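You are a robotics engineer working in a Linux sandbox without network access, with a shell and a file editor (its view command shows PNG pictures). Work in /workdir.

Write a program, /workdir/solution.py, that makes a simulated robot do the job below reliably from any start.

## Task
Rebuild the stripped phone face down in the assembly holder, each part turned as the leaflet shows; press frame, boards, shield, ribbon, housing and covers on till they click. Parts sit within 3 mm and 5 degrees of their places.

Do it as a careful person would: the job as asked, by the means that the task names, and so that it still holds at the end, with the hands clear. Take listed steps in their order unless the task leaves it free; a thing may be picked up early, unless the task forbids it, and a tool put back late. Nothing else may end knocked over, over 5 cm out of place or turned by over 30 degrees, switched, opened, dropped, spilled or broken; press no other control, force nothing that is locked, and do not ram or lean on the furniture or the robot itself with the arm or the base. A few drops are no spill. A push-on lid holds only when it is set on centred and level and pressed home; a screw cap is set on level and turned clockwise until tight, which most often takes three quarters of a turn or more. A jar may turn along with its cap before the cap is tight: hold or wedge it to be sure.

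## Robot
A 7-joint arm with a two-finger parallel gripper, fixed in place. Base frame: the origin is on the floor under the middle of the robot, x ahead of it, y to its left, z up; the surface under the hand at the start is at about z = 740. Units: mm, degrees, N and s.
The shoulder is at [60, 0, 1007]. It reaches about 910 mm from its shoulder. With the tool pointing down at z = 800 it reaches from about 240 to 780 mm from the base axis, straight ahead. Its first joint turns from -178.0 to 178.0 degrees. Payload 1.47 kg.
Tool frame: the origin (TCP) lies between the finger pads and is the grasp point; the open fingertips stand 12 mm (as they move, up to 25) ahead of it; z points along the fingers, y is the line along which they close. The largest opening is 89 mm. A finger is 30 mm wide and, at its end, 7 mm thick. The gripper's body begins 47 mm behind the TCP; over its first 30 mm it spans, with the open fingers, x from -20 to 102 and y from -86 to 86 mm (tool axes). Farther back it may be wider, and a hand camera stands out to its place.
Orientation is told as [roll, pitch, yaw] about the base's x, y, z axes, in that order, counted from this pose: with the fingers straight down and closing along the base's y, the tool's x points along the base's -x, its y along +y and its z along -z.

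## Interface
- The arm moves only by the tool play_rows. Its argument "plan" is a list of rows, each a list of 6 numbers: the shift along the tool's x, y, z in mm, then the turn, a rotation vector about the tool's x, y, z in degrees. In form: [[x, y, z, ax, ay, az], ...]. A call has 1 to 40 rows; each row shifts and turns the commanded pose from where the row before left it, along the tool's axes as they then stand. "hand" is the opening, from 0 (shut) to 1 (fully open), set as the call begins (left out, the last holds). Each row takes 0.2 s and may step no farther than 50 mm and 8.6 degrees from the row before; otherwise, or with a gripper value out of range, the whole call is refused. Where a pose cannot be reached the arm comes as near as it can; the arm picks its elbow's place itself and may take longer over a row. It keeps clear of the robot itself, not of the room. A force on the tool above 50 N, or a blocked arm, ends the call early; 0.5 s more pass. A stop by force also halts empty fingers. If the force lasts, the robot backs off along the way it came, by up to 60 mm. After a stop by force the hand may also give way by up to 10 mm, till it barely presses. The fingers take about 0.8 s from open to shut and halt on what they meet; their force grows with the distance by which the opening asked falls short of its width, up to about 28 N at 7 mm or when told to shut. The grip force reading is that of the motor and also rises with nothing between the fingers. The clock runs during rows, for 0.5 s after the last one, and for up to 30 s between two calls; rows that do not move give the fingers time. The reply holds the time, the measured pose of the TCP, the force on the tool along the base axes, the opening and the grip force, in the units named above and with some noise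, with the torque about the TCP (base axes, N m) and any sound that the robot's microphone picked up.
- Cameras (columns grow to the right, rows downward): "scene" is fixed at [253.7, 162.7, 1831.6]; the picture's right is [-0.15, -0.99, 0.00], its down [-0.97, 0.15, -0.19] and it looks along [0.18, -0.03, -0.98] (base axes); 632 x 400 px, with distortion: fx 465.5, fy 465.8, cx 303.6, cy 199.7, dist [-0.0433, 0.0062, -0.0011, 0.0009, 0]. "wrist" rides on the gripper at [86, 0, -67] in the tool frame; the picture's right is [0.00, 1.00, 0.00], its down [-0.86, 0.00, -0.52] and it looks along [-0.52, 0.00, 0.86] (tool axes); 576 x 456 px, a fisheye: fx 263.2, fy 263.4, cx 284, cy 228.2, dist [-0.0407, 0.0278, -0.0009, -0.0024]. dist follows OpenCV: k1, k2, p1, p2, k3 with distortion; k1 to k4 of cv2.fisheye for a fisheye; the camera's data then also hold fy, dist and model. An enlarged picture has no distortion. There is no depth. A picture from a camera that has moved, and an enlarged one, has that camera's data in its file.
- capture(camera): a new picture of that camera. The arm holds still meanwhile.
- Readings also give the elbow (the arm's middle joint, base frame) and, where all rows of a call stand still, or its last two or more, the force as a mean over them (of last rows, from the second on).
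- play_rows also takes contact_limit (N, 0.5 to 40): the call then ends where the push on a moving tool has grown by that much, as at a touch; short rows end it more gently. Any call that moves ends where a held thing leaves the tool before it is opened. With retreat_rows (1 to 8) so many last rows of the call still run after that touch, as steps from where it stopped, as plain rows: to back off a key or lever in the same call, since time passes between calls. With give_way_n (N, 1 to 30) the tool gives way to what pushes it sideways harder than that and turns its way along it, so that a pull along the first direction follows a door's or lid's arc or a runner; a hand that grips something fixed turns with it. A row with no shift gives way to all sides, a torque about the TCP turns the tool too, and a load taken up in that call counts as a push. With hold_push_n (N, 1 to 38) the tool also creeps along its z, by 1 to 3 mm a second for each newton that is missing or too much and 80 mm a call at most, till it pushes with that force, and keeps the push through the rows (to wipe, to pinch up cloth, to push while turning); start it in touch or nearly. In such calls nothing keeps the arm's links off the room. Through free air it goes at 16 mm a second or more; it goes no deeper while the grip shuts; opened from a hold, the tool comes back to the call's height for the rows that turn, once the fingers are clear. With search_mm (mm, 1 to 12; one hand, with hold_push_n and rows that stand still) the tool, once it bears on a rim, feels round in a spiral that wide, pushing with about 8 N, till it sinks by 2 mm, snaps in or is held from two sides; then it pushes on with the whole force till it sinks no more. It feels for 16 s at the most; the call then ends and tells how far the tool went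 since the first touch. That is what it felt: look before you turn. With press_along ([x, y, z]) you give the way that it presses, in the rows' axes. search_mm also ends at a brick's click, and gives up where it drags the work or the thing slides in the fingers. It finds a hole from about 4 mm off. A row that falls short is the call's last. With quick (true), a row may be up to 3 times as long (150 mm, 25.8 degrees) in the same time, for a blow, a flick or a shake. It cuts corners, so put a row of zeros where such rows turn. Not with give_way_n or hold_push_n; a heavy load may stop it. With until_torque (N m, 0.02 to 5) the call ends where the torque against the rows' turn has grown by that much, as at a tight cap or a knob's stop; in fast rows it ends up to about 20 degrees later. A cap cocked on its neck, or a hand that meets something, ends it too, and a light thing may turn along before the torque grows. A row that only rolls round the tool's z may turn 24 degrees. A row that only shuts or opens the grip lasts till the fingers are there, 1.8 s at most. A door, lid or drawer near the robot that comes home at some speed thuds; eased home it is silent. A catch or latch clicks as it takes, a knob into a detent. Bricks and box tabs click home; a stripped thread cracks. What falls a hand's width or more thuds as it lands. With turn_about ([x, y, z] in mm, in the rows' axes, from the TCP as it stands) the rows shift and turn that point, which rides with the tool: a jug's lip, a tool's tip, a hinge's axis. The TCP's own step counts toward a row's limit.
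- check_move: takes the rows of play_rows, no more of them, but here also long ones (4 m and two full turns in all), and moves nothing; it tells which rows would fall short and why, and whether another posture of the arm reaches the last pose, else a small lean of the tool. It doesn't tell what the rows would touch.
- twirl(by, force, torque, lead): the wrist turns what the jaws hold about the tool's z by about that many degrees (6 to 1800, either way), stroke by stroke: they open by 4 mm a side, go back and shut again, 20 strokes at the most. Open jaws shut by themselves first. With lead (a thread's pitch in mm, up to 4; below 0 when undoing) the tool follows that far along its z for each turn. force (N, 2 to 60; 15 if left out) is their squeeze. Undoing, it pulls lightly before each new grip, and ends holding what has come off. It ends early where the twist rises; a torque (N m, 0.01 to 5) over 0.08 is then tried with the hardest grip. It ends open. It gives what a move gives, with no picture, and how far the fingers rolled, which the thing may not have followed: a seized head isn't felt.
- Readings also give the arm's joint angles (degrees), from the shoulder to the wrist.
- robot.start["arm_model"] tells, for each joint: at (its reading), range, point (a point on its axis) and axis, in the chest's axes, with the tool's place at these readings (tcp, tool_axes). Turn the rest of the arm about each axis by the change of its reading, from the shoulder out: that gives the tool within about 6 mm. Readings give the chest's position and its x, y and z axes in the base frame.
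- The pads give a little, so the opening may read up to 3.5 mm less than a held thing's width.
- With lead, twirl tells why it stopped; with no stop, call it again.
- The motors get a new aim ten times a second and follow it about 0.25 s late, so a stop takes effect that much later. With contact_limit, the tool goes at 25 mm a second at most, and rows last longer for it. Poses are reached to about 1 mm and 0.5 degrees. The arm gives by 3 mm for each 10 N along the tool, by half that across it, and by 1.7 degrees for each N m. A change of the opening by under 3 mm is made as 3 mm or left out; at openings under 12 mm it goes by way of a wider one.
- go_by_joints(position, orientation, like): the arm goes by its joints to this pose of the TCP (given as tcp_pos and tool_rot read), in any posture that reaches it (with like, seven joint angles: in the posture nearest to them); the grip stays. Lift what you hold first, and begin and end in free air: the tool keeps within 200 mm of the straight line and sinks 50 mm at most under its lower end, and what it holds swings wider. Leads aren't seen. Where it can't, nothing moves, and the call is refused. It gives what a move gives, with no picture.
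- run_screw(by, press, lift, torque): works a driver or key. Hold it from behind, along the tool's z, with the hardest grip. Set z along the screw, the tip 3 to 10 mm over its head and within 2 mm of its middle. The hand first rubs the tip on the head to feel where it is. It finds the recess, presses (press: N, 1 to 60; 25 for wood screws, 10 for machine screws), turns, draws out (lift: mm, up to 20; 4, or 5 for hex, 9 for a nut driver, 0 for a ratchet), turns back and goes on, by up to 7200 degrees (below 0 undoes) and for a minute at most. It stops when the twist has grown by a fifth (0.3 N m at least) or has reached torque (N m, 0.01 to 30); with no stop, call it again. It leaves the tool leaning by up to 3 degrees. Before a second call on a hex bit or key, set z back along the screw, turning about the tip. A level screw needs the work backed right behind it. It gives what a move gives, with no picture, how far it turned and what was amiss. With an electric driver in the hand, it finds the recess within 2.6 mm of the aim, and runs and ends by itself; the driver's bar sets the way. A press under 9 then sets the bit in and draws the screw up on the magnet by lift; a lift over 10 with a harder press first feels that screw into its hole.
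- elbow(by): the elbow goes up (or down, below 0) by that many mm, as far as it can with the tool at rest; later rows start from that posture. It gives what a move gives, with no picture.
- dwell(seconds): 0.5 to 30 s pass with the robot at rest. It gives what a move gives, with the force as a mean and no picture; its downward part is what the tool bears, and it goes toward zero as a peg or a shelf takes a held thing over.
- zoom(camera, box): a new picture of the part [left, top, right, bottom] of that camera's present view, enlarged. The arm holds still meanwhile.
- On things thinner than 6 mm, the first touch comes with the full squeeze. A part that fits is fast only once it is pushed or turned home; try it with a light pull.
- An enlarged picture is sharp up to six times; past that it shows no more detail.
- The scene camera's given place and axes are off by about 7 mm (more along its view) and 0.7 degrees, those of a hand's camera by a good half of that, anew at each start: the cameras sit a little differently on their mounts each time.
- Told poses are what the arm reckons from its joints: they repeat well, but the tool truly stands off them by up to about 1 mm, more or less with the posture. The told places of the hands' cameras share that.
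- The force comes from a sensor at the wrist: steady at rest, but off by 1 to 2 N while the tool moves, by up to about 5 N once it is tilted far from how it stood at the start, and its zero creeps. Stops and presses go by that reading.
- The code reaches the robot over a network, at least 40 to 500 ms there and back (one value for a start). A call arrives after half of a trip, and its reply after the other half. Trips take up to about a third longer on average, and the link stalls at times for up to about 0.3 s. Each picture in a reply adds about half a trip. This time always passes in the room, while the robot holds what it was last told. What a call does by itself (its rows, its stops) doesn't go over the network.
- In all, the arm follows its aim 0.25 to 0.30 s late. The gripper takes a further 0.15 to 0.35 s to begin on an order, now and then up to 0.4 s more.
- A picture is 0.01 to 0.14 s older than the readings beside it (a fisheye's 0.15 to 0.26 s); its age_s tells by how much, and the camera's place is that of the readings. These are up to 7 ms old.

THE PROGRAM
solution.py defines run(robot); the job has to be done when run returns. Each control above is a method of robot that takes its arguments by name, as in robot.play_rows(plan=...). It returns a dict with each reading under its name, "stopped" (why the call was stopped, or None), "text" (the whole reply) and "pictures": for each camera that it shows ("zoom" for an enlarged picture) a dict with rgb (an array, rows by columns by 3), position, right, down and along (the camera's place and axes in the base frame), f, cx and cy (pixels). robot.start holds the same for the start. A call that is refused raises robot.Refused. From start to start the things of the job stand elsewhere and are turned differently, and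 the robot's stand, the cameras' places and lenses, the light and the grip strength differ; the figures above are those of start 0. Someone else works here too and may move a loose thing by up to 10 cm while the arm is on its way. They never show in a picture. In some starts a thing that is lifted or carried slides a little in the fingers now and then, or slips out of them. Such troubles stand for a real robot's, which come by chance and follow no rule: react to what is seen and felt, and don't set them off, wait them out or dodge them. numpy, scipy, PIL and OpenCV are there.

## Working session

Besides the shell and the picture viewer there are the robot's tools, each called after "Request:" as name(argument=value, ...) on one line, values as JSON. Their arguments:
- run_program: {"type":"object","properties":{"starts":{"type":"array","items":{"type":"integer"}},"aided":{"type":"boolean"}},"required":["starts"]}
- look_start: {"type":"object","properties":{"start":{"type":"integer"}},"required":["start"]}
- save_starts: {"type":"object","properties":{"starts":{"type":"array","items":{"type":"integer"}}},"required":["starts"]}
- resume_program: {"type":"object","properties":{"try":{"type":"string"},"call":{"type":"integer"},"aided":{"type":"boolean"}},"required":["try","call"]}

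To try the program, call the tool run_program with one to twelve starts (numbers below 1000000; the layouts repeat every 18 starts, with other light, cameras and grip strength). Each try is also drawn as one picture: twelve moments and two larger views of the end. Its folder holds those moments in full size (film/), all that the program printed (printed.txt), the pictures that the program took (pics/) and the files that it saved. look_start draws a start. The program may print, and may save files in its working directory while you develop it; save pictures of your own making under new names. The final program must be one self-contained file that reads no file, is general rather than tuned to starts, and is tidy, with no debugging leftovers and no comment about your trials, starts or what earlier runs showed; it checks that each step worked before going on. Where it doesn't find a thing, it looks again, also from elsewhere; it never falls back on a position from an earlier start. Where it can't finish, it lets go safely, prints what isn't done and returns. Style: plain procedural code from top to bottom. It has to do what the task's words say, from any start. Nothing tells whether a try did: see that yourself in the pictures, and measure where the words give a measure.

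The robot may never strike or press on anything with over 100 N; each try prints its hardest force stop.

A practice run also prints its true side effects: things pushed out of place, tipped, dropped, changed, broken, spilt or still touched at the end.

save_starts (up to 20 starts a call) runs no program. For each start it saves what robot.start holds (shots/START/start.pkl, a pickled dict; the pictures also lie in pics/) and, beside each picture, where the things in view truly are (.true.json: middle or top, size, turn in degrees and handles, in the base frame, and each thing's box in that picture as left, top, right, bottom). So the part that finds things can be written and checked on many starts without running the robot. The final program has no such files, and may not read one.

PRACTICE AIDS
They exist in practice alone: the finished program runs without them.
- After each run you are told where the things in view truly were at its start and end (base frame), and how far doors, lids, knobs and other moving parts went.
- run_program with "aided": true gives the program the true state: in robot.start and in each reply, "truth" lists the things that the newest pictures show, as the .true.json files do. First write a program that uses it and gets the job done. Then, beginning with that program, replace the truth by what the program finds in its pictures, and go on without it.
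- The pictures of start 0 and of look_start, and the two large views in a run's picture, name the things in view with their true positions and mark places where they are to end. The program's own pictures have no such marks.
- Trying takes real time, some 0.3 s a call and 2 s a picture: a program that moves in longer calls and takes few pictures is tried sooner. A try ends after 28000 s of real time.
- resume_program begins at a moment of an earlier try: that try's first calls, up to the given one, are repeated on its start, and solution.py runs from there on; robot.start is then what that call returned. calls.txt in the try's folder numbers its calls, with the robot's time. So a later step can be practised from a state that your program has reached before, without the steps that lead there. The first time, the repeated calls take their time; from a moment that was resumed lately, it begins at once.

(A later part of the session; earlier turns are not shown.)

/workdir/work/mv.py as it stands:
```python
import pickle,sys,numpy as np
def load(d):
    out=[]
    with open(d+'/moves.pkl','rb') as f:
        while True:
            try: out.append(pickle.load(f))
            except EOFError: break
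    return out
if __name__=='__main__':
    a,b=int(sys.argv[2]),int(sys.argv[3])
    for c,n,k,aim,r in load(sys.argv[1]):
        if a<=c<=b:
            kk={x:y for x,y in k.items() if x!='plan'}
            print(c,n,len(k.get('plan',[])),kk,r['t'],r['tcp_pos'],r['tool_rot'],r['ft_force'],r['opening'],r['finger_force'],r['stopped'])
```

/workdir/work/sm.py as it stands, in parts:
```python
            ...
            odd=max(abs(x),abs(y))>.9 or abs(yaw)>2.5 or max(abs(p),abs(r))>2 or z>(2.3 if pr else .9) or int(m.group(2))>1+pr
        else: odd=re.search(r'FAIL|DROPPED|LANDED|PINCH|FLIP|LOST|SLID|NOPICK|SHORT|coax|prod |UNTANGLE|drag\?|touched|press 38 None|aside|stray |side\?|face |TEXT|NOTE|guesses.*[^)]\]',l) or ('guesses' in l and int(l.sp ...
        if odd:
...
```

Request:
run_program(starts=[64,65,66,67,68,69,70,71,72,73,74,75])

```text
start 64: the program ran to its end; ended at 1289 s after 582 calls; force stops 0; side effects: none; picture: runs/042_start64/film.png
truly, at the start (base frame, mm): copper backed screen middle [171.0, 606.0, 754.0], turned -35.0 degrees; large camera module middle [288.0, 526.0, 756.0], turned -46.0 degrees; gold camera module middle [318.0, 495.0, 756.0], turned -46.0 degrees; red ear speaker middle [288.0, 465.0, 755.0], turned -46.0 degrees; black loudspeaker middle [197.0, 439.0, 756.0], turned -46.0 degrees; yellow headphone jack middle [258.0, 436.0, 756.0], turned -46.0 degrees; white pouch battery middle [357.0, 211.0, 755.0], turned -67.0 degrees; pocketed middle frame middle [90.0, 664.0, 756.0], turned -35.0 degrees; large teal circuit board middle [480.0, 283.0, 754.0], turned -67.0 degrees; small teal port board middle [434.0, 263.0, 755.0], turned -67.0 degrees; silver shield can middle [228.0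, 407.0, 754.0], turned -46.0 degrees; orange ribbon link middle [477.0, 234.0, 753.0], turned -67.0 degrees; black inner housing middle [584.0, 209.0, 752.0], turned -41.0 degrees; steel blue back plate middle [658.0, 143.0, 754.0], turned -41.0 degrees; twin lens cover middle [179.0, 391.0, 755.0], turned -46.0 degrees; yellow port brush middle [-119.0, 680.0, 770.0], turned -45.0 degrees
truly, at the end (base frame, mm): copper backed screen middle [369.0, 404.0, 759.0], turned -45.0 degrees; pocketed middle frame middle [369.0, 404.0, 763.0], turned -45.0 degrees; black inner housing middle [369.0, 404.0, 767.0], turned -45.0 degrees; steel blue back plate middle [369.0, 404.0, 770.0], turned -45.0 degrees; twin lens cover middle [389.0, 455.0, 771.0], turned -45.0 degrees; small parts rest middle [243.0, 452.0, 746.0], turned -46.0 degrees; phone rebuild leaflet middle [593.0, 595.0, 873.0], turned -63.0 degrees; circuit rest middle [413.0, 235.0, 746.0], turned -67.0 degrees; wide parts rest middle [131.0, 635.0, 746.0], turned -35.0 degrees; wide parts rest middle [621.0, 176.0, 746.0], turned -41.0 degrees
The phone is rebuilt.

start 65: the program ran to its end; ended at 1415 s after 577 calls; force stops 0; side effects: none; picture: runs/042_start65/film.png
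truly, at the start (base frame, mm): copper backed screen middle [569.0, 329.0, 754.0], turned -92.0 degrees; large camera module middle [576.0, 214.0, 756.0], turned -95.0 degrees; gold camera module middle [573.0, 170.0, 756.0], turned -95.0 degrees; blue selfie camera middle [308.0, 17.0, 743.0], turned -109.0 degrees; red ear speaker middle [531.0, 173.0, 755.0], turned -95.0 degrees; black loudspeaker middle [451.0, 224.0, 756.0], turned -95.0 degrees; yellow headphone jack middle [489.0, 176.0, 756.0], turned -95.0 degrees; white pouch battery middle [426.0, -46.0, 755.0], turned -94.0 degrees; pocketed middle frame middle [572.0, 429.0, 756.0], turned -92.0 degrees; large teal circuit board middle [568.0, -39.0, 754.0], turned -94.0 degrees; small teal port board middle [518.0, -35.0, 755.0], turned -94.0 degrees; silver shield can middle [447.0, 180.0, 754.0], turned -95.0 degrees; orange ribbon link middle [543.0, -81.0, 753.0], turned -94.0 degrees; black inner housing middle [370.0, -172.0, 752.0], turned -86.0 degrees; steel blue back plate middle [377.0, -272.0, 754.0], turned -86.0 degrees; twin lens cover middle [403.0, 205.0, 755.0], turned -95.0 degrees
truly, at the end (base frame, mm): copper backed screen middle [497.0, 75.0, 759.0], turned -90.0 degrees; pocketed middle frame middle [497.0, 75.0, 763.0], turned -90.0 degrees; black inner housing middle [497.0, 75.0, 767.0], turned -90.0 degrees; steel blue back plate middle [497.0, 75.0, 770.0], turned -90.0 degrees; twin lens cover middle [547.0, 98.0, 771.0], turned -89.0 degrees; small parts rest middle [491.0, 198.0, 746.0], turned -95.0 degrees; phone rebuild leaflet middle [751.0, 31.0, 873.0], turned -91.0 degrees; circuit rest middle [487.0, -50.0, 746.0], turned -94.0 degrees; wide parts rest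 middle [571.0, 379.0, 746.0], turned -92.0 degrees; wide parts rest middle [374.0, -222.0, 746.0], turned -86.0 degrees
The phone is rebuilt.

start 66: the program ran to its end; ended at 1112 s after 451 calls; force stops 0; side effects: ph front cam on the floor; picture: runs/042_start66/film.png
truly, at the start (base frame, mm): copper backed screen middle [385.0, 610.0, 754.0], turned -10.0 degrees; large camera module middle [491.0, 537.0, 756.0], turned -43.0 degrees; gold camera module middle [523.0, 508.0, 756.0], turned -43.0 degrees; red ear speaker middle [495.0, 477.0, 755.0], turned -43.0 degrees; black loudspeaker middle [406.0, 445.0, 756.0], turned -43.0 degrees; yellow headphone jack middle [466.0, 446.0, 756.0], turned -43.0 degrees; white pouch battery middle [563.0, 206.0, 755.0], turned -51.0 degrees; pocketed middle frame middle [287.0, 626.0, 756.0], turned -10.0 degrees; large teal circuit board middle [661.0, 309.0, 754.0], turned -51.0 degrees; small teal port board middle [622.0, 278.0, 755.0], turned -51.0 degrees; silver shield can middle [438.0, 415.0, 754.0], turned -43.0 degrees; orange ribbon link middle [672.0, 261.0, 753.0], turned -51.0 degrees; black inner housing middle [689.0, 118.0, 752.0], turned -65.0 degrees; steel blue back plate middle [730.0, 27.0, 754.0], turned -65.0 degrees; twin lens cover middle [391.0, 396.0, 755.0], turned -43.0 degrees; small parts rest middle [450.0, 461.0, 746.0], turned -43.0 degrees
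truly, at the end (base frame, mm): copper backed screen middle [545.0, 369.0, 759.0], turned -45.0 degrees; large camera module middle [572.0, 426.0, 764.0], turned -45.0 degrees; black loudspeaker middle [406.0, 445.0, 756.0], turned -43.0 degrees; yellow headphone jack middle [466.0, 446.0, 756.0], turned -43.0 degrees; white pouch battery middle [563.0, 206.0, 755.0], turned -51.0 degrees; pocketed middle frame middle [545.0, 369.0, 763.0], turned -45.0 degrees; large teal circuit board middle [580.0, 391.0, 765.0], turned -45.0 degrees; small teal port board middle [515.0, 318.0, 765.0], turned -45.0 degrees; silver shield can middle [438.0, 415.0, 754.0], turned -43.0 degrees; orange ribbon link middle [672.0, 261.0, 753.0], turned -51.0 degrees; black inner housing middle [689.0, 118.0, 752.0], turned -65.0 degrees; steel blue back plate middle [730.0, 27.0, 754.0], turned -65.0 degrees; twin lens cover middle [391.0, 396.0, 755.0], turned -43.0 degrees; blue mist bottle middle [115.0, 808.0, 784.0], turned -45.0 degrees; red dust blower middle [221.0, 808.0, 784.0], turned -45.0 degrees; purple tin lid middle [165.0, 752.0, 745.0], turned -45.0 degrees
Stopped, as the selfie camera wasn't found. Not fitted: selfie camera, vibration motor, loudspeaker, headphone jack, battery, shield, ribbon, housing, back plate, lens cover.

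start 67: the program ran to its end; ended at 1607 s after 620 calls; force stops 0; side effects: none; picture: runs/042_start67/film.png
truly, at the start (base frame, mm): copper backed screen middle [173.0, 560.0, 754.0], turned -49.0 degrees; large camera module middle [293.0, 531.0, 756.0], turned -43.0 degrees; gold camera module middle [325.0, 501.0, 756.0], turned -43.0 degrees; red ear speaker middle [297.0, 470.0, 755.0], turned -43.0 degrees; round vibration motor middle [236.0, 469.0, 755.0], turned -43.0 degrees; black loudspeaker middle [207.0, 439.0, 756.0], turned -43.0 degrees; yellow headphone jack middle [268.0, 439.0, 756.0], turned -43.0 degrees; white pouch battery middle [422.0, 176.0, 755.0], turned -45.0 degrees; pocketed middle frame middle [107.0, 636.0, 756.0], turned -49.0 degrees; large teal circuit board middle [509.0, 288.0, 754.0], turned -45.0 degrees; small teal port board middle [474.0, 253.0, 755.0], turned -45.0 degrees; silver shield can middle [240.0, 409.0, 754.0], turned -43.0 degrees; orange ribbon link middle [524.0, 242.0, 753.0], turned -45.0 degrees; black inner housing middle [543.0, 120.0, 752.0], turned -47.0 degrees; steel blue back plate middle [611.0, 47.0, 754.0], turned -47.0 degrees; twin lens cover middle [192.0, 390.0, 755.0], turned -43.0 degrees
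truly, at the end (base frame, mm): copper backed screen middle [404.0, 369.0, 759.0], turned -45.0 degrees; pocketed middle frame middle [404.0, 369.0, 763.0], turned -45.0 degrees; black inner housing middle [404.0, 369.0, 767.0], turned -45.0 degrees; steel blue back plate middle [404.0, 369.0, 770.0], turned -45.0 degrees; twin lens cover middle [424.0, 420.0, 771.0], turned -45.0 degrees; phone rebuild leaflet middle [585.0, 581.0, 873.0], turned -35.0 degrees; small parts rest middle [252.0, 454.0, 746.0], turned -43.0 degrees; circuit rest middle [465.0, 219.0, 746.0], turned -45.0 degrees; wide parts rest middle [140.0, 598.0, 746.0], turned -49.0 degrees; wide parts rest middle [577.0, 83.0, 746.0], turned -47.0 degrees
The phone is rebuilt.

start 68: the program ran to its end; ended at 1406 s after 567 calls; force stops 0; side effects: none; picture: runs/042_start68/film.png
truly, at the start (base frame, mm): copper backed screen middle [397.0, 212.0, 754.0], turned -113.0 degrees; large camera module middle [528.0, 86.0, 756.0], turned -94.0 degrees; gold camera module middle [525.0, 42.0, 756.0], turned -94.0 degrees; red ear speaker middle [483.0, 45.0, 755.0], turned -94.0 degrees; black loudspeaker middle [403.0, 95.0, 756.0], turned -94.0 degrees; white pouch battery middle [363.0, -213.0, 755.0], turned -88.0 degrees; pocketed middle frame middle [435.0, 305.0, 756.0], turned -113.0 degrees; large teal circuit board middle [503.0, -191.0, 754.0], turned -88.0 degrees; small teal port board middle [453.0, -193.0, 755.0], turned -88.0 degrees; silver shield can middle [400.0, 51.0, 754.0], turned -94.0 degrees; orange ribbon link middle [483.0, -236.0, 753.0], turned -88.0 degrees; black inner housing middle [345.0, -316.0, 752.0], turned -95.0 degrees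; steel blue back plate middle [337.0, -416.0, 754.0], turned -95.0 degrees; twin lens cover middle [355.0, 76.0, 755.0], turned -94.0 degrees; small parts rest middle [443.0, 70.0, 746.0], turned -94.0 degrees; wide parts rest middle [416.0, 259.0, 746.0], turned -113.0 degrees
truly, at the end (base frame, mm): copper backed screen middle [447.0, -75.0, 759.0], turned -90.0 degrees; pocketed middle frame middle [447.0, -75.0, 763.0], turned -90.0 degrees; black inner housing middle [447.0, -75.0, 767.0], turned -90.0 degrees; steel blue back plate middle [447.0, -75.0, 770.0], turned -91.0 degrees; twin lens cover middle [497.0, -54.0, 771.0], turned -91.0 degrees; small parts rest middle [443.0, 70.0, 746.0], turned -94.0 degrees; circuit rest middle [424.0, -212.0, 746.0], turned -88.0 degrees; phone rebuild leaflet middle [745.0, -78.0, 873.0], turned -80.0 degrees; wide parts rest middle [416.0, 259.0, 746.0], turned -113.0 degrees; wide parts rest middle [341.0, -366.0, 746.0], turned -95.0 degrees
The phone is rebuilt.

start 69: the program ran to its end; ended at 1365 s after 603 calls; force stops 0; side effects: none; picture: runs/042_start69/film.png
truly, at the start (base frame, mm): copper backed screen middle [260.0, 438.0, 754.0], turned -47.0 degrees; large camera module middle [484.0, 530.0, 756.0], turned -48.0 degrees; gold camera module middle [513.0, 497.0, 756.0], turned -48.0 degrees; red ear speaker middle [482.0, 469.0, 755.0], turned -48.0 degrees; black loudspeaker middle [390.0, 445.0, 756.0], turned -48.0 degrees; yellow headphone jack middle [451.0, 441.0, 756.0], turned -48.0 degrees; white pouch battery middle [567.0, 215.0, 755.0], turned -50.0 degrees; pocketed middle frame middle [192.0, 511.0, 756.0], turned -47.0 degrees; large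 teal circuit board middle [663.0, 320.0, 754.0], turned -50.0 degrees; small teal port board middle [625.0, 288.0, 755.0], turned -50.0 degrees; silver shield can middle [420.0, 413.0, 754.0], turned -48.0 degrees; orange ribbon link middle [674.0, 272.0, 753.0], turned -50.0 degrees; black inner housing middle [634.0, 112.0, 752.0], turned -50.0 degrees; steel blue back plate middle [698.0, 35.0, 754.0], turned -50.0 degrees; twin lens cover middle [371.0, 398.0, 755.0], turned -48.0 degrees
truly, at the end (base frame, mm): copper backed screen middle [510.0, 334.0, 759.0], turned -45.0 degrees; pocketed middle frame middle [510.0, 334.0, 763.0], turned -45.0 degrees; black inner housing middle [510.0, 334.0, 767.0], turned -45.0 degrees; steel blue back plate middle [510.0, 334.0, 770.0], turned -46.0 degrees; twin lens cover middle [531.0, 384.0, 771.0], turned -46.0 degrees; small parts rest middle [436.0, 457.0, 746.0], turned -48.0 degrees; phone rebuild leaflet middle [694.0, 542.0, 873.0], turned -49.0 degrees; circuit rest middle [613.0, 255.0, 746.0], turned -50.0 degrees; wide parts rest middle [226.0, 475.0, 746.0], turned -47.0 degrees; wide parts rest middle [666.0, 73.0, 746.0], turned -50.0 degrees
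The phone is rebuilt.

start 70: the program ran to its end; ended at 1653 s after 639 calls; force stops 0; side effects: none; picture: runs/042_start70/film.png
truly, at the start (base frame, mm): copper backed screen middle [451.0, 295.0, 754.0], turned -121.0 degrees; large camera module middle [557.0, 183.0, 756.0], turned -92.0 degrees; gold camera module middle [556.0, 139.0, 756.0], turned -92.0 degrees; blue selfie camera middle [485.0, -72.0, 744.0], turned 59.0 degrees; red ear speaker middle [514.0, 140.0, 755.0], turned -92.0 degrees; black loudspeaker middle [431.0, 187.0, 756.0], turned -92.0 degrees; yellow headphone jack middle [472.0, 141.0, 756.0], turned -92.0 degrees; white pouch battery middle [436.0, -117.0, 755.0], turned -90.0 degrees; pocketed middle frame middle [503.0, 381.0, 756.0], turned -121.0 degrees; large teal circuit board middle [577.0, -99.0, 754.0], turned -90.0 degrees; small teal port board middle [527.0, -99.0, 755.0], turned -90.0 degrees; silver shield can middle [430.0, 143.0, 754.0], turned -92.0 degrees; orange ribbon link middle [555.0, -143.0, 753.0], turned -90.0 degrees; black inner housing middle [462.0, -244.0, 752.0], turned -123.0 degrees; steel blue back plate middle [408.0, -328.0, 754.0], turned -123.0 degrees; twin lens cover middle [385.0, 166.0, 755.0], turned -92.0 degrees
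truly, at the end (base frame, mm): copper backed screen middle [497.0, 25.0, 759.0], turned -90.0 degrees; pocketed middle frame middle [497.0, 25.0, 763.0], turned -90.0 degrees; black inner housing middle [497.0, 25.0, 767.0], turned -90.0 degrees; steel blue back plate middle [497.0, 25.0, 770.0], turned -90.0 degrees; twin lens cover middle [547.0, 47.0, 771.0], turned -90.0 degrees; small parts rest middle [473.0, 163.0, 746.0], turned -92.0 degrees; phone rebuild leaflet middle [772.0, 109.0, 873.0], turned -80.0 degrees; circuit rest middle [497.0, -117.0, 746.0], turned -90.0 degrees; wide parts rest middle [477.0, 338.0, 746.0], turned -121.0 degrees; wide parts rest middle [435.0, -286.0, 746.0], turned -123.0 degrees
The phone is rebuilt.

start 71: the program ran to its end; ended at 1337 s after 536 calls; force stops 0; side effects: none; picture: runs/042_start71/film.png
truly, at the start (base frame, mm): copper backed screen middle [387.0, 275.0, 754.0], turned -113.0 degrees; large camera module middle [485.0, 151.0, 756.0], turned -93.0 degrees; gold camera module middle [483.0, 107.0, 756.0], turned -93.0 degrees; blue selfie camera middle [315.0, -62.0, 743.0], turned -157.0 degrees; red ear speaker middle [441.0, 109.0, 755.0], turned -93.0 degrees; black loudspeaker middle [359.0, 158.0, 756.0], turned -93.0 degrees; yellow headphone jack middle [399.0, 112.0, 756.0], turned -93.0 degrees; white pouch battery middle [324.0, -151.0, 755.0], turned -95.0 degrees; pocketed middle frame middle [426.0, 367.0, 756.0], turned -113.0 degrees; large teal circuit board middle [466.0, -146.0, 754.0], turned -95.0 degrees; small teal port board middle [416.0, -142.0, 755.0], turned -95.0 degrees; silver shield can middle [357.0, 114.0, 754.0], turned -93.0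 degrees; orange ribbon link middle [440.0, -188.0, 753.0], turned -95.0 degrees; black inner housing middle [390.0, -294.0, 752.0], turned -89.0 degrees; steel blue back plate middle [391.0, -394.0, 754.0], turned -89.0 degrees; twin lens cover middle [312.0, 139.0, 755.0], turned -93.0 degrees
truly, at the end (base frame, mm): copper backed screen middle [447.0, -25.0, 759.0], turned -90.0 degrees; pocketed middle frame middle [447.0, -25.0, 763.0], turned -90.0 degrees; black inner housing middle [447.0, -25.0, 767.0], turned -90.0 degrees; steel blue back plate middle [447.0, -25.0, 770.0], turned -89.0 degrees; twin lens cover middle [496.0, -2.0, 771.0], turned -89.0 degrees; phone rebuild leaflet middle [706.0, 51.0, 873.0], turned -91.0 degrees; small parts rest middle [400.0, 134.0, 746.0], turned -93.0 degrees; circuit rest middle [385.0, -157.0, 746.0], turned -95.0 degrees; wide parts rest middle [406.0, 321.0, 746.0], turned -113.0 degrees; wide parts rest middle [390.0, -344.0, 746.0], turned -89.0 degrees
The phone is rebuilt.

start 72: the program ran to its end; ended at 1380 s after 549 calls; force stops 0; side effects: none; picture: runs/042_start72/film.png
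truly, at the start (base frame, mm): copper backed screen middle [428.0, 358.0, 754.0], turned -92.0 degrees; large camera module middle [623.0, 205.0, 756.0], turned -105.0 degrees; gold camera module middle [611.0, 162.0, 756.0], turned -105.0 degrees; blue selfie camera middle [378.0, 92.0, 743.0], turned 2.0 degrees; red ear speaker middle [571.0, 173.0, 755.0], turned -105.0 degrees; black loudspeaker middle [502.0, 238.0, 756.0], turned -105.0 degrees; yellow headphone jack middle [530.0, 184.0, 756.0], turned -105.0 degrees; white pouch battery middle [360.0, -98.0, 755.0], turned -71.0 degrees; pocketed middle frame middle [431.0, 458.0, 756.0], turned -92.0 degrees; large teal circuit board middle [487.0, -35.0, 754.0], turned -71.0 degrees; small teal port board middle [440.0, -51.0, 755.0], turned -71.0 degrees; silver shield can middle [490.0, 195.0, 754.0], turned -105.0 degrees; orange ribbon link middle [481.0, -84.0, 753.0], turned -71.0 degrees; black inner housing middle [516.0, -210.0, 752.0], turned -89.0 degrees; steel blue back plate middle [517.0, -310.0, 754.0], turned -89.0 degrees; twin lens cover middle [451.0, 229.0, 755.0], turned -105.0 degrees
truly, at the end (base frame, mm): copper backed screen middle [497.0, 75.0, 759.0], turned -90.0 degrees; pocketed middle frame middle [497.0, 75.0, 763.0], turned -90.0 degrees; black inner housing middle [497.0, 75.0, 767.0], turned -90.0 degrees; steel blue back plate middle [497.0, 75.0, 770.0], turned -90.0 degrees; twin lens cover middle [547.0, 97.0, 771.0], turned -90.0 degrees; small parts rest middle [536.0, 206.0, 746.0], turned -105.0 degrees; phone rebuild leaflet middle [798.0, 48.0, 873.0], turned -88.0 degrees; circuit rest middle [418.0, -78.0, 746.0], turned -71.0 degrees; wide parts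 rest middle [429.0, 408.0, 746.0], turned -92.0 degrees; wide parts rest middle [517.0, -260.0, 746.0], turned -89.0 degrees
The phone is rebuilt.

start 73: the program ran to its end; ended at 1501 s after 548 calls; force stops 0; side effects: none; picture: runs/042_start73/film.png
truly, at the start (base frame, mm): copper backed screen middle [530.0, 261.0, 754.0], turned -94.0 degrees; large camera module middle [437.0, 166.0, 756.0], turned -76.0 degrees; gold camera module middle [447.0, 124.0, 756.0], turned -76.0 degrees; red ear speaker middle [406.0, 114.0, 755.0], turned -76.0 degrees; round vibration motor middle [355.0, 147.0, 755.0], turned -76.0 degrees; black loudspeaker middle [314.0, 137.0, 756.0], turned -76.0 degrees; yellow headphone jack middle [365.0, 104.0, 756.0], turned -76.0 degrees; white pouch battery middle [379.0, -163.0, 755.0], turned -77.0 degrees; pocketed middle frame middle [537.0, 361.0, 756.0], turned -94.0 degrees; large teal circuit board middle [513.0, -114.0, 754.0], turned -77.0 degrees; small teal port board middle [464.0, -125.0, 755.0], turned -77.0 degrees; silver shield can middle [325.0, 94.0, 754.0], turned -76.0 degrees; orange ribbon link middle [501.0, -162.0, 753.0], turned -77.0 degrees; black inner housing middle [467.0, -274.0, 752.0], turned -96.0 degrees; steel blue back plate middle [457.0, -373.0, 754.0], turned -96.0 degrees; twin lens cover middle [275.0, 105.0, 755.0], turned -76.0 degrees
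truly, at the end (base frame, mm): copper backed screen middle [447.0, -25.0, 759.0], turned -90.0 degrees; pocketed middle frame middle [447.0, -25.0, 763.0], turned -90.0 degrees; black inner housing middle [447.0, -25.0, 767.0], turned -90.0 degrees; steel blue back plate middle [447.0, -25.0, 770.0], turned -90.0 degrees; twin lens cover middle [496.0, -2.0, 771.0], turned -89.0 degrees; phone rebuild leaflet middle [706.0, -47.0, 873.0], turned -95.0 degrees; circuit rest middle [439.0, -149.0, 746.0], turned -77.0 degrees; small parts rest middle [360.0, 125.0, 746.0], turned -76.0 degrees; wide parts rest middle [533.0, 311.0, 746.0], turned -94.0 degrees; wide parts rest middle [462.0, -323.0, 746.0], turned -96.0 degrees
The phone is rebuilt.

start 74: the program ran to its end; ended at 1353 s after 540 calls; force stops 0; side effects: none; picture: runs/042_start74/film.png
truly, at the start (base frame, mm): copper backed screen middle [439.0, 365.0, 754.0], turned -109.0 degrees; large camera module middle [462.0, 228.0, 756.0], turned -94.0 degrees; gold camera module middle [460.0, 184.0, 756.0], turned -94.0 degrees; red ear speaker middle [418.0, 187.0, 755.0], turned -94.0 degrees; round vibration motor middle [379.0, 234.0, 755.0], turned -94.0 degrees; black loudspeaker middle [337.0, 237.0, 756.0], turned -94.0 degrees; yellow headphone jack middle [376.0, 190.0, 756.0], turned -94.0 degrees; white pouch battery middle [362.0, -93.0, 755.0], turned -86.0 degrees; pocketed middle frame middle [470.0, 460.0, 756.0], turned -109.0 degrees; large teal circuit board middle [502.0, -66.0, 754.0], turned -86.0 degrees; small teal port board middle [452.0, -69.0, 755.0], turned -86.0 degrees; silver shield can middle [334.0, 193.0, 754.0], turned -94.0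 degrees; orange ribbon link middle [482.0, -112.0, 753.0], turned -86.0 degrees; black inner housing middle [392.0, -209.0, 752.0], turned -82.0 degrees; steel blue back plate middle [406.0, -308.0, 754.0], turned -82.0 degrees; twin lens cover middle [289.0, 218.0, 755.0], turned -94.0 degrees
truly, at the end (base frame, mm): copper backed screen middle [447.0, 75.0, 759.0], turned -90.0 degrees; pocketed middle frame middle [447.0, 75.0, 763.0], turned -90.0 degrees; black inner housing middle [447.0, 75.0, 767.0], turned -90.0 degrees; steel blue back plate middle [447.0, 75.0, 770.0], turned -90.0 degrees; twin lens cover middle [497.0, 97.0, 771.0], turned -91.0 degrees; small parts rest middle [377.0, 212.0, 746.0], turned -94.0 degrees; phone rebuild leaflet middle [728.0, 179.0, 873.0], turned -101.0 degrees; circuit rest middle [423.0, -89.0, 746.0], turned -86.0 degrees; wide parts rest middle [455.0, 413.0, 746.0], turned -109.0 degrees; wide parts rest middle [399.0, -259.0, 746.0], turned -82.0 degrees
The phone is rebuilt.

start 75: the program ran to its end; ended at 1584 s after 644 calls; force stops 0; side effects: none; picture: runs/042_start75/film.png
truly, at the start (base frame, mm): copper backed screen middle [218.0, 535.0, 754.0], turned -36.0 degrees; large camera module middle [319.0, 507.0, 756.0], turned -43.0 degrees; gold camera module middle [351.0, 477.0, 756.0], turned -43.0 degrees; blue selfie camera middle [198.0, 563.0, 757.0], turned -96.0 degrees; red ear speaker middle [322.0, 446.0, 755.0], turned -43.0 degrees; round vibration motor middle [262.0, 446.0, 755.0], turned -43.0 degrees; black loudspeaker middle [233.0, 415.0, 756.0], turned -43.0 degrees; yellow headphone jack middle [294.0, 416.0, 756.0], turned -43.0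 degrees; white pouch battery middle [441.0, 218.0, 755.0], turned -41.0 degrees; pocketed middle frame middle [137.0, 594.0, 756.0], turned -36.0 degrees; large teal circuit board middle [520.0, 336.0, 754.0], turned -41.0 degrees; small teal port board middle [487.0, 299.0, 755.0], turned -41.0 degrees; silver shield can middle [265.0, 385.0, 754.0], turned -43.0 degrees; orange ribbon link middle [539.0, 291.0, 753.0], turned -41.0 degrees; black inner housing middle [544.0, 154.0, 752.0], turned -34.0 degrees; steel blue back plate middle [627.0, 98.0, 754.0], turned -34.0 degrees
truly, at the end (base frame, mm): copper backed screen middle [404.0, 369.0, 759.0], turned -45.0 degrees; pocketed middle frame middle [404.0, 369.0, 763.0], turned -45.0 degrees; black inner housing middle [404.0, 369.0, 767.0], turned -45.0 degrees; steel blue back plate middle [404.0, 369.0, 770.0], turned -45.0 degrees; twin lens cover middle [424.0, 420.0, 771.0], turned -46.0 degrees; small parts rest middle [278.0, 431.0, 747.0], turned -43.0 degrees; phone rebuild leaflet middle [662.0, 466.0, 873.0], turned -39.0 degrees; circuit rest middle [494.0, 247.0, 747.0], turned -45.0 degrees; wide parts rest middle [177.0, 565.0, 746.0], turned -36.0 degrees; wide parts rest middle [585.0, 126.0, 746.0], turned -34.0 degrees
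The phone is rebuilt.
```

```bash
cd /workdir; sed -i "s/or ('guesses' in l and int(l.split()\[1\])>75)/or ('guesses' in l and int(l.split()[1])>135)/; s/|stray |side\\\\?|face |/|face |/; s/|guesses\.\*\[^)\]\\\\\]//" work/sm.py; grep -n "else: odd" work/sm.py | cut -c1-260; N=9 python3 work/sm.py 042 | cut -c1-125
```

```text
12:        else: odd=re.search(r'FAIL|DROPPED|LANDED|PINCH|FLIP|LOST|SLID|NOPICK|SHORT|coax|prod |UNTANGLE|drag\?|touched|press 38 None|aside|face |TEXT|NOTE',l) or ('guesses' in l and int(l.split()[1])>135)
== 042_start64 17 parts  580  1282 
 276   577 placed ear speaker 1 (-0.85 0.26 1.02 | -1.93 | -0.5 7.7) 0 
 276   577 prod 8.18 1.46 [np.float64(-2.2852419410319955), np.float64(-1.8826434570071344), np.float64(-2.0852419410319953),
 278   588 prod down (0.09 -0.24 -0.32 | 0.10 | -0.2 -0.1) False
 279   590 prod end (0.14 -0.13 -0.04 | 0.10 | -0.2 -0.1) False [-0.8, -0.4, 0.0]
 284   600 placed ear speaker 2 (0.40 0.14 0.06 | 0.90 | -0.2 -0.1) 0 
== 042_start65 17 parts  575  1410 
 198   511 placed gold camera 1 (-0.15 0.13 0.77 | -0.41 | -9.1 0.8) 0 
 198   511 prod 5.90 0.77 [-3.0, -2.8, np.float64(-2.3467212196124367)]
 200   519 prod down (-0.57 -0.46 0.07 | 0.02 | -0.0 -0.0) False
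 201   521 prod end (0.20 0.13 0.49 | 0.02 | 0.1 -0.0) False [1.0, -0.5, 0.5]
 206   533 placed gold camera 2 (-0.01 0.46 0.08 | -0.15 | -0.2 0.1) 0 
 257   634 SHORT 0.76 5.41
 306   721 placed vibration motor 1 (0.37 0.05 0.80 | 0.46 | 7.6 -17.1) 0 
 306   721 prod 5.62 1.77 [np.float64(-1.9646510414226668), np.float64(-1.7646510414226668), np.float64(-1.7646510414226668),
 308   730 prod down (0.08 0.55 0.19 | -0.08 | 0.1 -0.1) False
== 042_start66 7 parts  449  1101 
  70   201 SLID frame (0.17 0.11 -1.34 | 0.07 | -0.3 -0.5)
 240   613 TEXT ['stopped in row 27: the held thing left the tool; the commanded pose is now the measured one']
 241   619 TEXT ['heard: thud, thud']
 241   621 LOST selfie camera (500.07 296.79 807.89 | -88.10 | 0.0 0.0) 0.00
 245   630 guesses selfie camera [(0.14, 503.0, 317.0, 131), (0.14, 515.0, 305.0, 131), (0.14, 507.0, 289.0, 131)]
 270   652 guesses selfie camera [(0.16, 520.0, 307.0, -44), (0.14, 577.0, 415.0, -44), (0.13, 508.0, 318.0, -44), (0.12, 513
 307   769 TEXT ['out of reach, approached as far as the arm can: row 4 (row 4: the arm is stretched; short by 7.0 mm and 1.0
 312   774 TEXT ['out of reach, approached as far as the arm can: row 1 (row 1: the arm is stretched; short by 26.0 mm and 6.
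 317   775 TEXT ['out of reach, approached as far as the arm can: row 1 (row 1: the arm is stretched; short by 26.0 mm and 5.
== 042_start67 17 parts  618  1600 
 224   617 guesses large camera [(0.55, 293.0, 528.0, -42), (0.21, 241.0, 472.0, -42), (0.14, 327.0, 502.0, -42)]
 255   661 guesses large camera [(0.65, 295.0, 531.0, -40), (0.39, 189.0, 383.0, -28), (0.37, 199.0, 396.0, -53), (0.19, 357.
 318   813 SHORT 0.59 5.22
 325   829 aside selfie camera (309.51 397.18 745.00 | -44.93 | 0.0 0.0) (309.90 397.36 745.52 | -44.80 | -0.1 0.0)
 333   852 SHORT 0.69 4.76
 361   903 placed selfie camera 2 (-0.26 -0.05 -0.16 | 0.18 | -0.1 -0.0) 0 
 563  1463 SLID back plate (-0.12 -0.03 -2.48 | -0.00 | 0.2 0.3)
== 042_start68 17 parts  565  1398 
 254   602 aside selfie camera (571.99 -147.31 745.00 | 0.11 | 0.0 0.0) (572.18 -147.37 744.51 | -0.10 | 0.2 0.1)
 279   649 placed selfie camera 2 (0.40 0.10 -0.44 | 0.08 | -0.0 -0.0) 0 
 373   871 guesses battery [(0.63, 362.0, -213.0, -89), (0.22, 447.0, -134.0, 0), (0.13, 339.0, -318.0, 84)]
 515  1264 SLID back plate (0.10 -0.01 0.66 | 0.25 | -0.6 -0.7)
== 042_start69 17 parts  601  1359 
  72   146 aside selfie camera (413.49 237.84 745.00 | -44.87 | 0.0 0.0) (413.37 237.70 745.50 | -44.70 | 0.2 -0.0)
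 296   660 SHORT 0.37 4.98
== 042_start70 17 parts  637  1647 
  58   136 guesses selfie camera [(0.17, 498.0, 92.0, -162), (0.09, 412.0, 24.0, -95), (0.07, 411.0, -3.0, -83)]
  80   165 guesses selfie camera [(0.18, 499.0, 91.0, -65), (0.16, 573.0, 10.0, -97), (0.14, 520.0, -95.0, -86), (0.11, 520.0
  92   208 face 0.04 (485.22 -73.31 749.15 | -176.28 | 0.0 0.0) #3
  94   217 face 0.64 (485.22 -73.31 749.15 | 3.72 | 0.0 0.0) #4
  97   227 TEXT ['stopped in row 2: the held thing left the tool; the commanded pose is now the measured one']
  98   231 NOPICK None
 317   812 aside selfie camera (361.55 24.13 745.00 | -90.03 | 0.0 0.0) (361.65 24.89 745.72 | -90.33 | 0.2 0.2)
 348   881 placed selfie camera 2 (-0.19 -0.09 -0.22 | -3.86 | -0.2 -0.0) 0 
 371   932 placed vibration motor 1 (-0.65 0.14 1.15 | -0.39 | 3.4 23.6) 0 
== 042_start71 17 parts  534  1330 
 171   498 placed gold camera 1 (0.24 -0.50 0.93 | -0.08 | -12.7 -0.0) 0 
 171   498 prod 5.40 1.72 [-3.0, -2.8, -2.8, np.float64(-2.4536268469772042)]
 173   506 prod down (0.45 -0.07 0.16 | -0.06 | -0.3 -0.1) False
 174   508 prod end (-0.12 -0.28 0.08 | -0.06 | -0.3 -0.1) False [-1.7, -1.2, -0.9]
 179   520 placed gold camera 2 (0.19 0.41 0.03 | 0.13 | -0.3 0.1) 0 
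== 042_start72 17 parts  547  1375 
 107   346 SLID large board (0.02 0.01 -1.25 | -0.12 | 0.1 0.1)
 234   591 placed ear speaker 1 (0.23 -0.01 0.05 | 2.69 | -0.1 -0.1) 0 
 262   646 placed selfie camera 1 (-0.40 0.63 0.50 | -0.96 | -7.4 0.8) 0 
 293   702 placed vibration motor 1 (0.34 0.04 0.99 | -0.55 | 1.4 -19.8) 0 
 293   702 prod 4.53 1.84 [np.float64(-2.194479691915558), np.float64(-1.994479691915558), np.float64(-1.994479691915558), np
 295   712 prod down (0.22 -0.31 0.09 | -0.09 | 0.0 0.1) False
 296   714 prod end (0.55 -0.02 0.30 | -0.09 | 0.0 0.1) False [-0.4, -1.2, 0.6]
 301   728 placed vibration motor 2 (-0.30 -0.20 -0.20 | 0.09 | -0.2 0.0) 0 
 402   926 placed shield 1 (0.39 -0.05 1.13 | -2.61 | -0.2 -0.3) -1 
== 042_start73 17 parts  546  1486 
  39    97 drag? 7.00 7.00 (1.65 -70.63 5.23 | -180.00 | -0.0 -0.2) (1.65 -86.63 4.92 | 5.19 | 0.1 0.2)
  41   105 touched 4.10
  56   143 aside selfie camera (489.76 71.90 745.00 | -89.86 | 0.0 0.0) (489.94 72.07 744.57 | -89.78 | 0.2 -0.0)
 209   595 placed gold camera 1 (0.00 -0.54 0.86 | 0.97 | -12.7 0.4) 0 
 209   595 prod 5.51 1.78 [-3.0, -2.8, np.float64(-2.3781191818601886)]
 211   603 prod down (-0.44 0.10 -0.19 | 0.09 | -0.2 0.1) False
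 212   606 prod end (0.13 -0.64 0.18 | 0.18 | -0.3 0.0) False [-2.3, 0.5, 0.6]
 217   618 placed gold camera 2 (0.18 0.42 0.00 | 0.05 | -0.2 0.2) 0 
 296   783 SLID vibration motor (0.01 -0.55 -0.51 | 0.00 | -0.0 -0.0)
== 042_start74 17 parts  538  1347 
 312   730 placed loudspeaker 1 (-0.80 0.22 0.80 | -0.14 | -0.2 7.0) 0 
 312   730 prod 8.61 1.41 [np.float64(-2.426106758177025), np.float64(-2.226106758177025), np.float64(-2.226106758177025), np
 314   740 prod down (-0.51 0.22 -0.41 | 0.02 | 0.0 0.3) False
 315   743 prod end (0.06 0.47 -0.29 | 0.02 | 0.0 0.3) False [0.2, 0.4, 0.4]
 320   753 placed loudspeaker 2 (0.35 0.32 -0.11 | 0.52 | -0.1 -0.2) 0 
== 042_start75 17 parts  642  1570 
  75   142 aside selfie camera (308.36 272.02 745.00 | -45.03 | 0.0 0.0) (308.83 272.48 745.83 | -44.84 | 0.1 0.1)
 278   593 SHORT 0.39 4.75
 383   775 placed headphone jack 1 (-0.33 0.32 0.57 | -0.23 | -0.4 -22.5) 0 
 383   775 prod 3.36 1.70 [np.float64(-1.9559130526041144), np.float64(-1.711812765284435), np.float64(-1.5118127652844349)]
 385   785 prod down (-0.34 -0.34 0.63 | 0.10 | 0.0 0.2) False
 386   787 prod end (0.26 0.14 -0.07 | 0.10 | 0.1 0.2) False [0.6, -0.3, 0.0]
 391   801 placed headphone jack 2 (-0.01 0.23 -0.09 | 0.07 | -0.1 -0.0) 0 
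 401   867 SHORT 5.70 6.50
 401   867 NOPICK touch
```

```bash
cd /workdir; awk '$1>=228 && $1<=245' runs/042_start66/log.txt | grep -v -E " (settle|base) " | cut -c1-140; python3 work/mv.py runs/042_start66 238 241 | cut -c1-200; echo; awk '$1>=391 && $1<=450' runs/042_start75/log.txt | grep -v -E " (settle|base) " | cut -c1-140 | head -30; echo;  awk '$1>=250 && $1<=263' runs/042_start72/log.txt | grep -v -E " (settle) " | cut -c1-150
```

```text
 229   582 spot ear speaker 0.95 (601.30 402.72 766.11 | -43.21 | 0.0 0.0)
 231   587 spot ear speaker 0.91 (601.50 402.62 766.11 | -43.66 | 0.0 0.0)
 231   587 sight ear speaker 0.95 0.88 (601.28 402.64 766.12 | -43.40 | -0.1 0.1) #32
 231   587 inspect 0.88 (-0.10 -0.00 -0.01 | 1.45 | -0.2 -0.0) 0.88 (-0.06 0.03 0.05 | 1.49 | -0.2 0.0)
 231   587 placed ear speaker 1 (-0.06 0.03 0.05 | 1.49 | -0.2 0.0) 0 
 231   587 SNAP ear speaker
 233   592 spot selfie camera 0.72 (672.42 389.83 758.00 | -84.20 | 0.0 0.0)
 235   596 spot selfie camera 0.73 (678.61 383.54 758.00 | -88.62 | 0.0 0.0)
 235   596 sight selfie camera 0.84 1.00 (671.88 383.85 745.03 | -88.92 | 0.0 0.0) #33
 235   596 grip (-0.00 -8.00 -4.73 | 180.00 | 0.0 0.0) False 26.04
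 238   612 gripped 8.00 27.80 [0.0, -0.1, 0.0]
 240   613 TEXT ['stopped in row 27: the held thing left the tool; the commanded pose is now the measured one']
 241   619 TEXT ['heard: thud, thud']
 241   621 LOST selfie camera (500.07 296.79 807.89 | -88.10 | 0.0 0.0) 0.00
 243   626 spot selfie camera 0.09 (499.61 299.04 752.00 | -104.77 | 0.0 0.0)
 245   630 guesses selfie camera [(0.14, 503.0, 317.0, 131), (0.14, 515.0, 305.0, 131), (0.14, 507.0, 289.0, 131)]
238 play_rows 5 {'hand': 0.0} 611.6 [664.7, 382.6, 765.7] [-0.2, 0.0, 1.2] [0.0, -0.1, 0.0] 8.0 27.8 None
239 play_rows 2 {} 612.8 [664.8, 382.7, 773.9] [-0.1, 0.0, 1.2] [0.2, -0.1, -0.6] 8.0 27.9 None
240 play_rows 40 {} 618.9 [500.5, 295.5, 808.2] [0.0, 0.0, -178.1] [-0.2, 0.0, -0.3] 0.0 19.7 stopped in row 27: the held thing left the tool; the commanded pose is now the measured one
241 play_rows 5 {} 620.6 [500.6, 295.5, 808.2] [0.0, 0.0, -178.1] [0.1, 0.1, -0.4] 0.0 20.7 None

 391   801 spot headphone jack 0.76 (357.55 329.69 766.94 | -44.30 | 0.0 0.0)
 391   801 sight headphone jack 0.76 0.81 (357.39 329.65 765.85 | -45.25 | -0.1 -0.1) #52
 391   801 inspect 0.79 (0.28 0.14 -0.68 | -0.04 | -0.0 -0.1) 0.97 (-0.01 0.23 -0.09 | 0.07 | -0.1 -0.0)
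 391   801 placed headphone jack 2 (-0.01 0.23 -0.09 | 0.07 | -0.1 -0.0) 0 
 391   801 SNAP headphone jack
 393   808 spot battery 0.41 (448.69 212.88 775.90 | -131.34 | 0.0 0.0)
 395   816 spot battery 0.38 (455.63 202.39 775.90 | -131.05 | 0.0 0.0)
 395   816 sight battery 0.41 0.39 (444.72 208.63 765.11 | -131.06 | 1.0 0.2) #53
 397   835 spot battery 0.34 (434.13 216.64 757.90 | 48.84 | 0.0 0.0)
 399   843 spot battery 0.12 (434.16 216.34 757.90 | 48.80 | 0.0 0.0)
 399   843 sight battery 0.34 0.51 (434.13 216.40 757.78 | 48.47 | 0.6 0.6) #54
 399   843 grip (0.00 3.00 -6.50 | 0.00 | 0.0 0.0) True 5.29
 401   867 SHORT 5.70 6.50
 401   867 NOPICK stopped in row 10: the force on the tool changed by as much as was asked; the commanded pose now lies on the row's line, a
 404   874 spot battery 0.29 (433.55 216.35 757.78 | 49.21 | 0.0 0.0)
 406   882 spot battery 0.12 (434.38 217.28 757.78 | 49.00 | 0.0 0.0)
 406   882 sight battery 0.29 0.54 (434.03 216.58 757.25 | 48.82 | 0.4 0.0) #55
 406   882 grip (0.00 11.00 -6.50 | 0.00 | 0.0 0.0) True 14.97
 408   907 SHORT 5.78 6.50
 408   907 NOPICK stopped in row 10: the force on the tool changed by as much as was asked; the commanded pose now lies on the row's line, a
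 411   913 spot battery 0.30 (433.90 216.43 757.25 | 48.84 | 0.0 0.0)
 413   922 spot battery 0.13 (434.73 217.05 757.25 | 49.05 | 0.0 0.0)
 413   922 sight battery 0.30 0.47 (434.42 217.15 757.97 | 48.81 | 0.3 0.7) #56
 415   943 guesses battery [(0.55, 431.0, 216.0, 49), (0.3, 403.0, 364.0, -134), (0.28, 539.0, 146.0, 147)]
 417   946 spot battery 0.32 (435.57 217.25 758.90 | 48.84 | 0.0 0.0)
 419   954 spot battery 0.16 (428.33 223.03 758.90 | 48.88 | 0.0 0.0)
 419   954 sight battery 0.32 0.23 (429.73 214.45 749.12 | 49.01 | -0.1 0.7) #57
 421   975 spot battery 0.36 (409.02 363.47 776.90 | -135.22 | 0.0 0.0)
 423   983 spot battery 0.34 (411.41 353.76 776.90 | -134.34 | 0.0 0.0)
 423   983 sight battery 0.36 0.55 (404.80 361.63 763.16 | -135.07 | -0.7 -0.5) #58

 256   635 down False (0.07 -0.08 6.62 | 0.16 | 0.7 0.5) [-0.2, -0.1, 0.0]
 260   642 spot selfie camera 0.89 (559.62 77.07 767.15 | -90.05 | 0.0 0.0)
 262   646 spot selfie camera 0.80 (559.69 77.72 767.15 | -90.62 | 0.0 0.0)
 262   646 sight selfie camera 0.89 0.89 (559.88 77.69 768.02 | -91.09 | -7.2 0.9) #36
 262   646 base frame 0.89 0.89 (0.60 0.17 0.05 | -0.04 | 0.0 -0.0)
 262   646 base frame 0.92 0.92 (-0.01 0.05 0.01 | 0.01 | 0.0 -0.0)
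 262   646 base frame 0.78 0.79 (-0.21 -0.05 -0.00 | -0.00 | 0.0 -0.0)
 262   646 inspect 0.89 (-0.59 0.75 0.77 | -1.01 | -7.3 1.0) 0.90 (-0.40 0.63 0.50 | -0.96 | -7.4 0.8)
 262   646 placed selfie camera 1 (-0.40 0.63 0.50 | -0.96 | -7.4 0.8) 0 
 262   646 SNAP selfie camera
```

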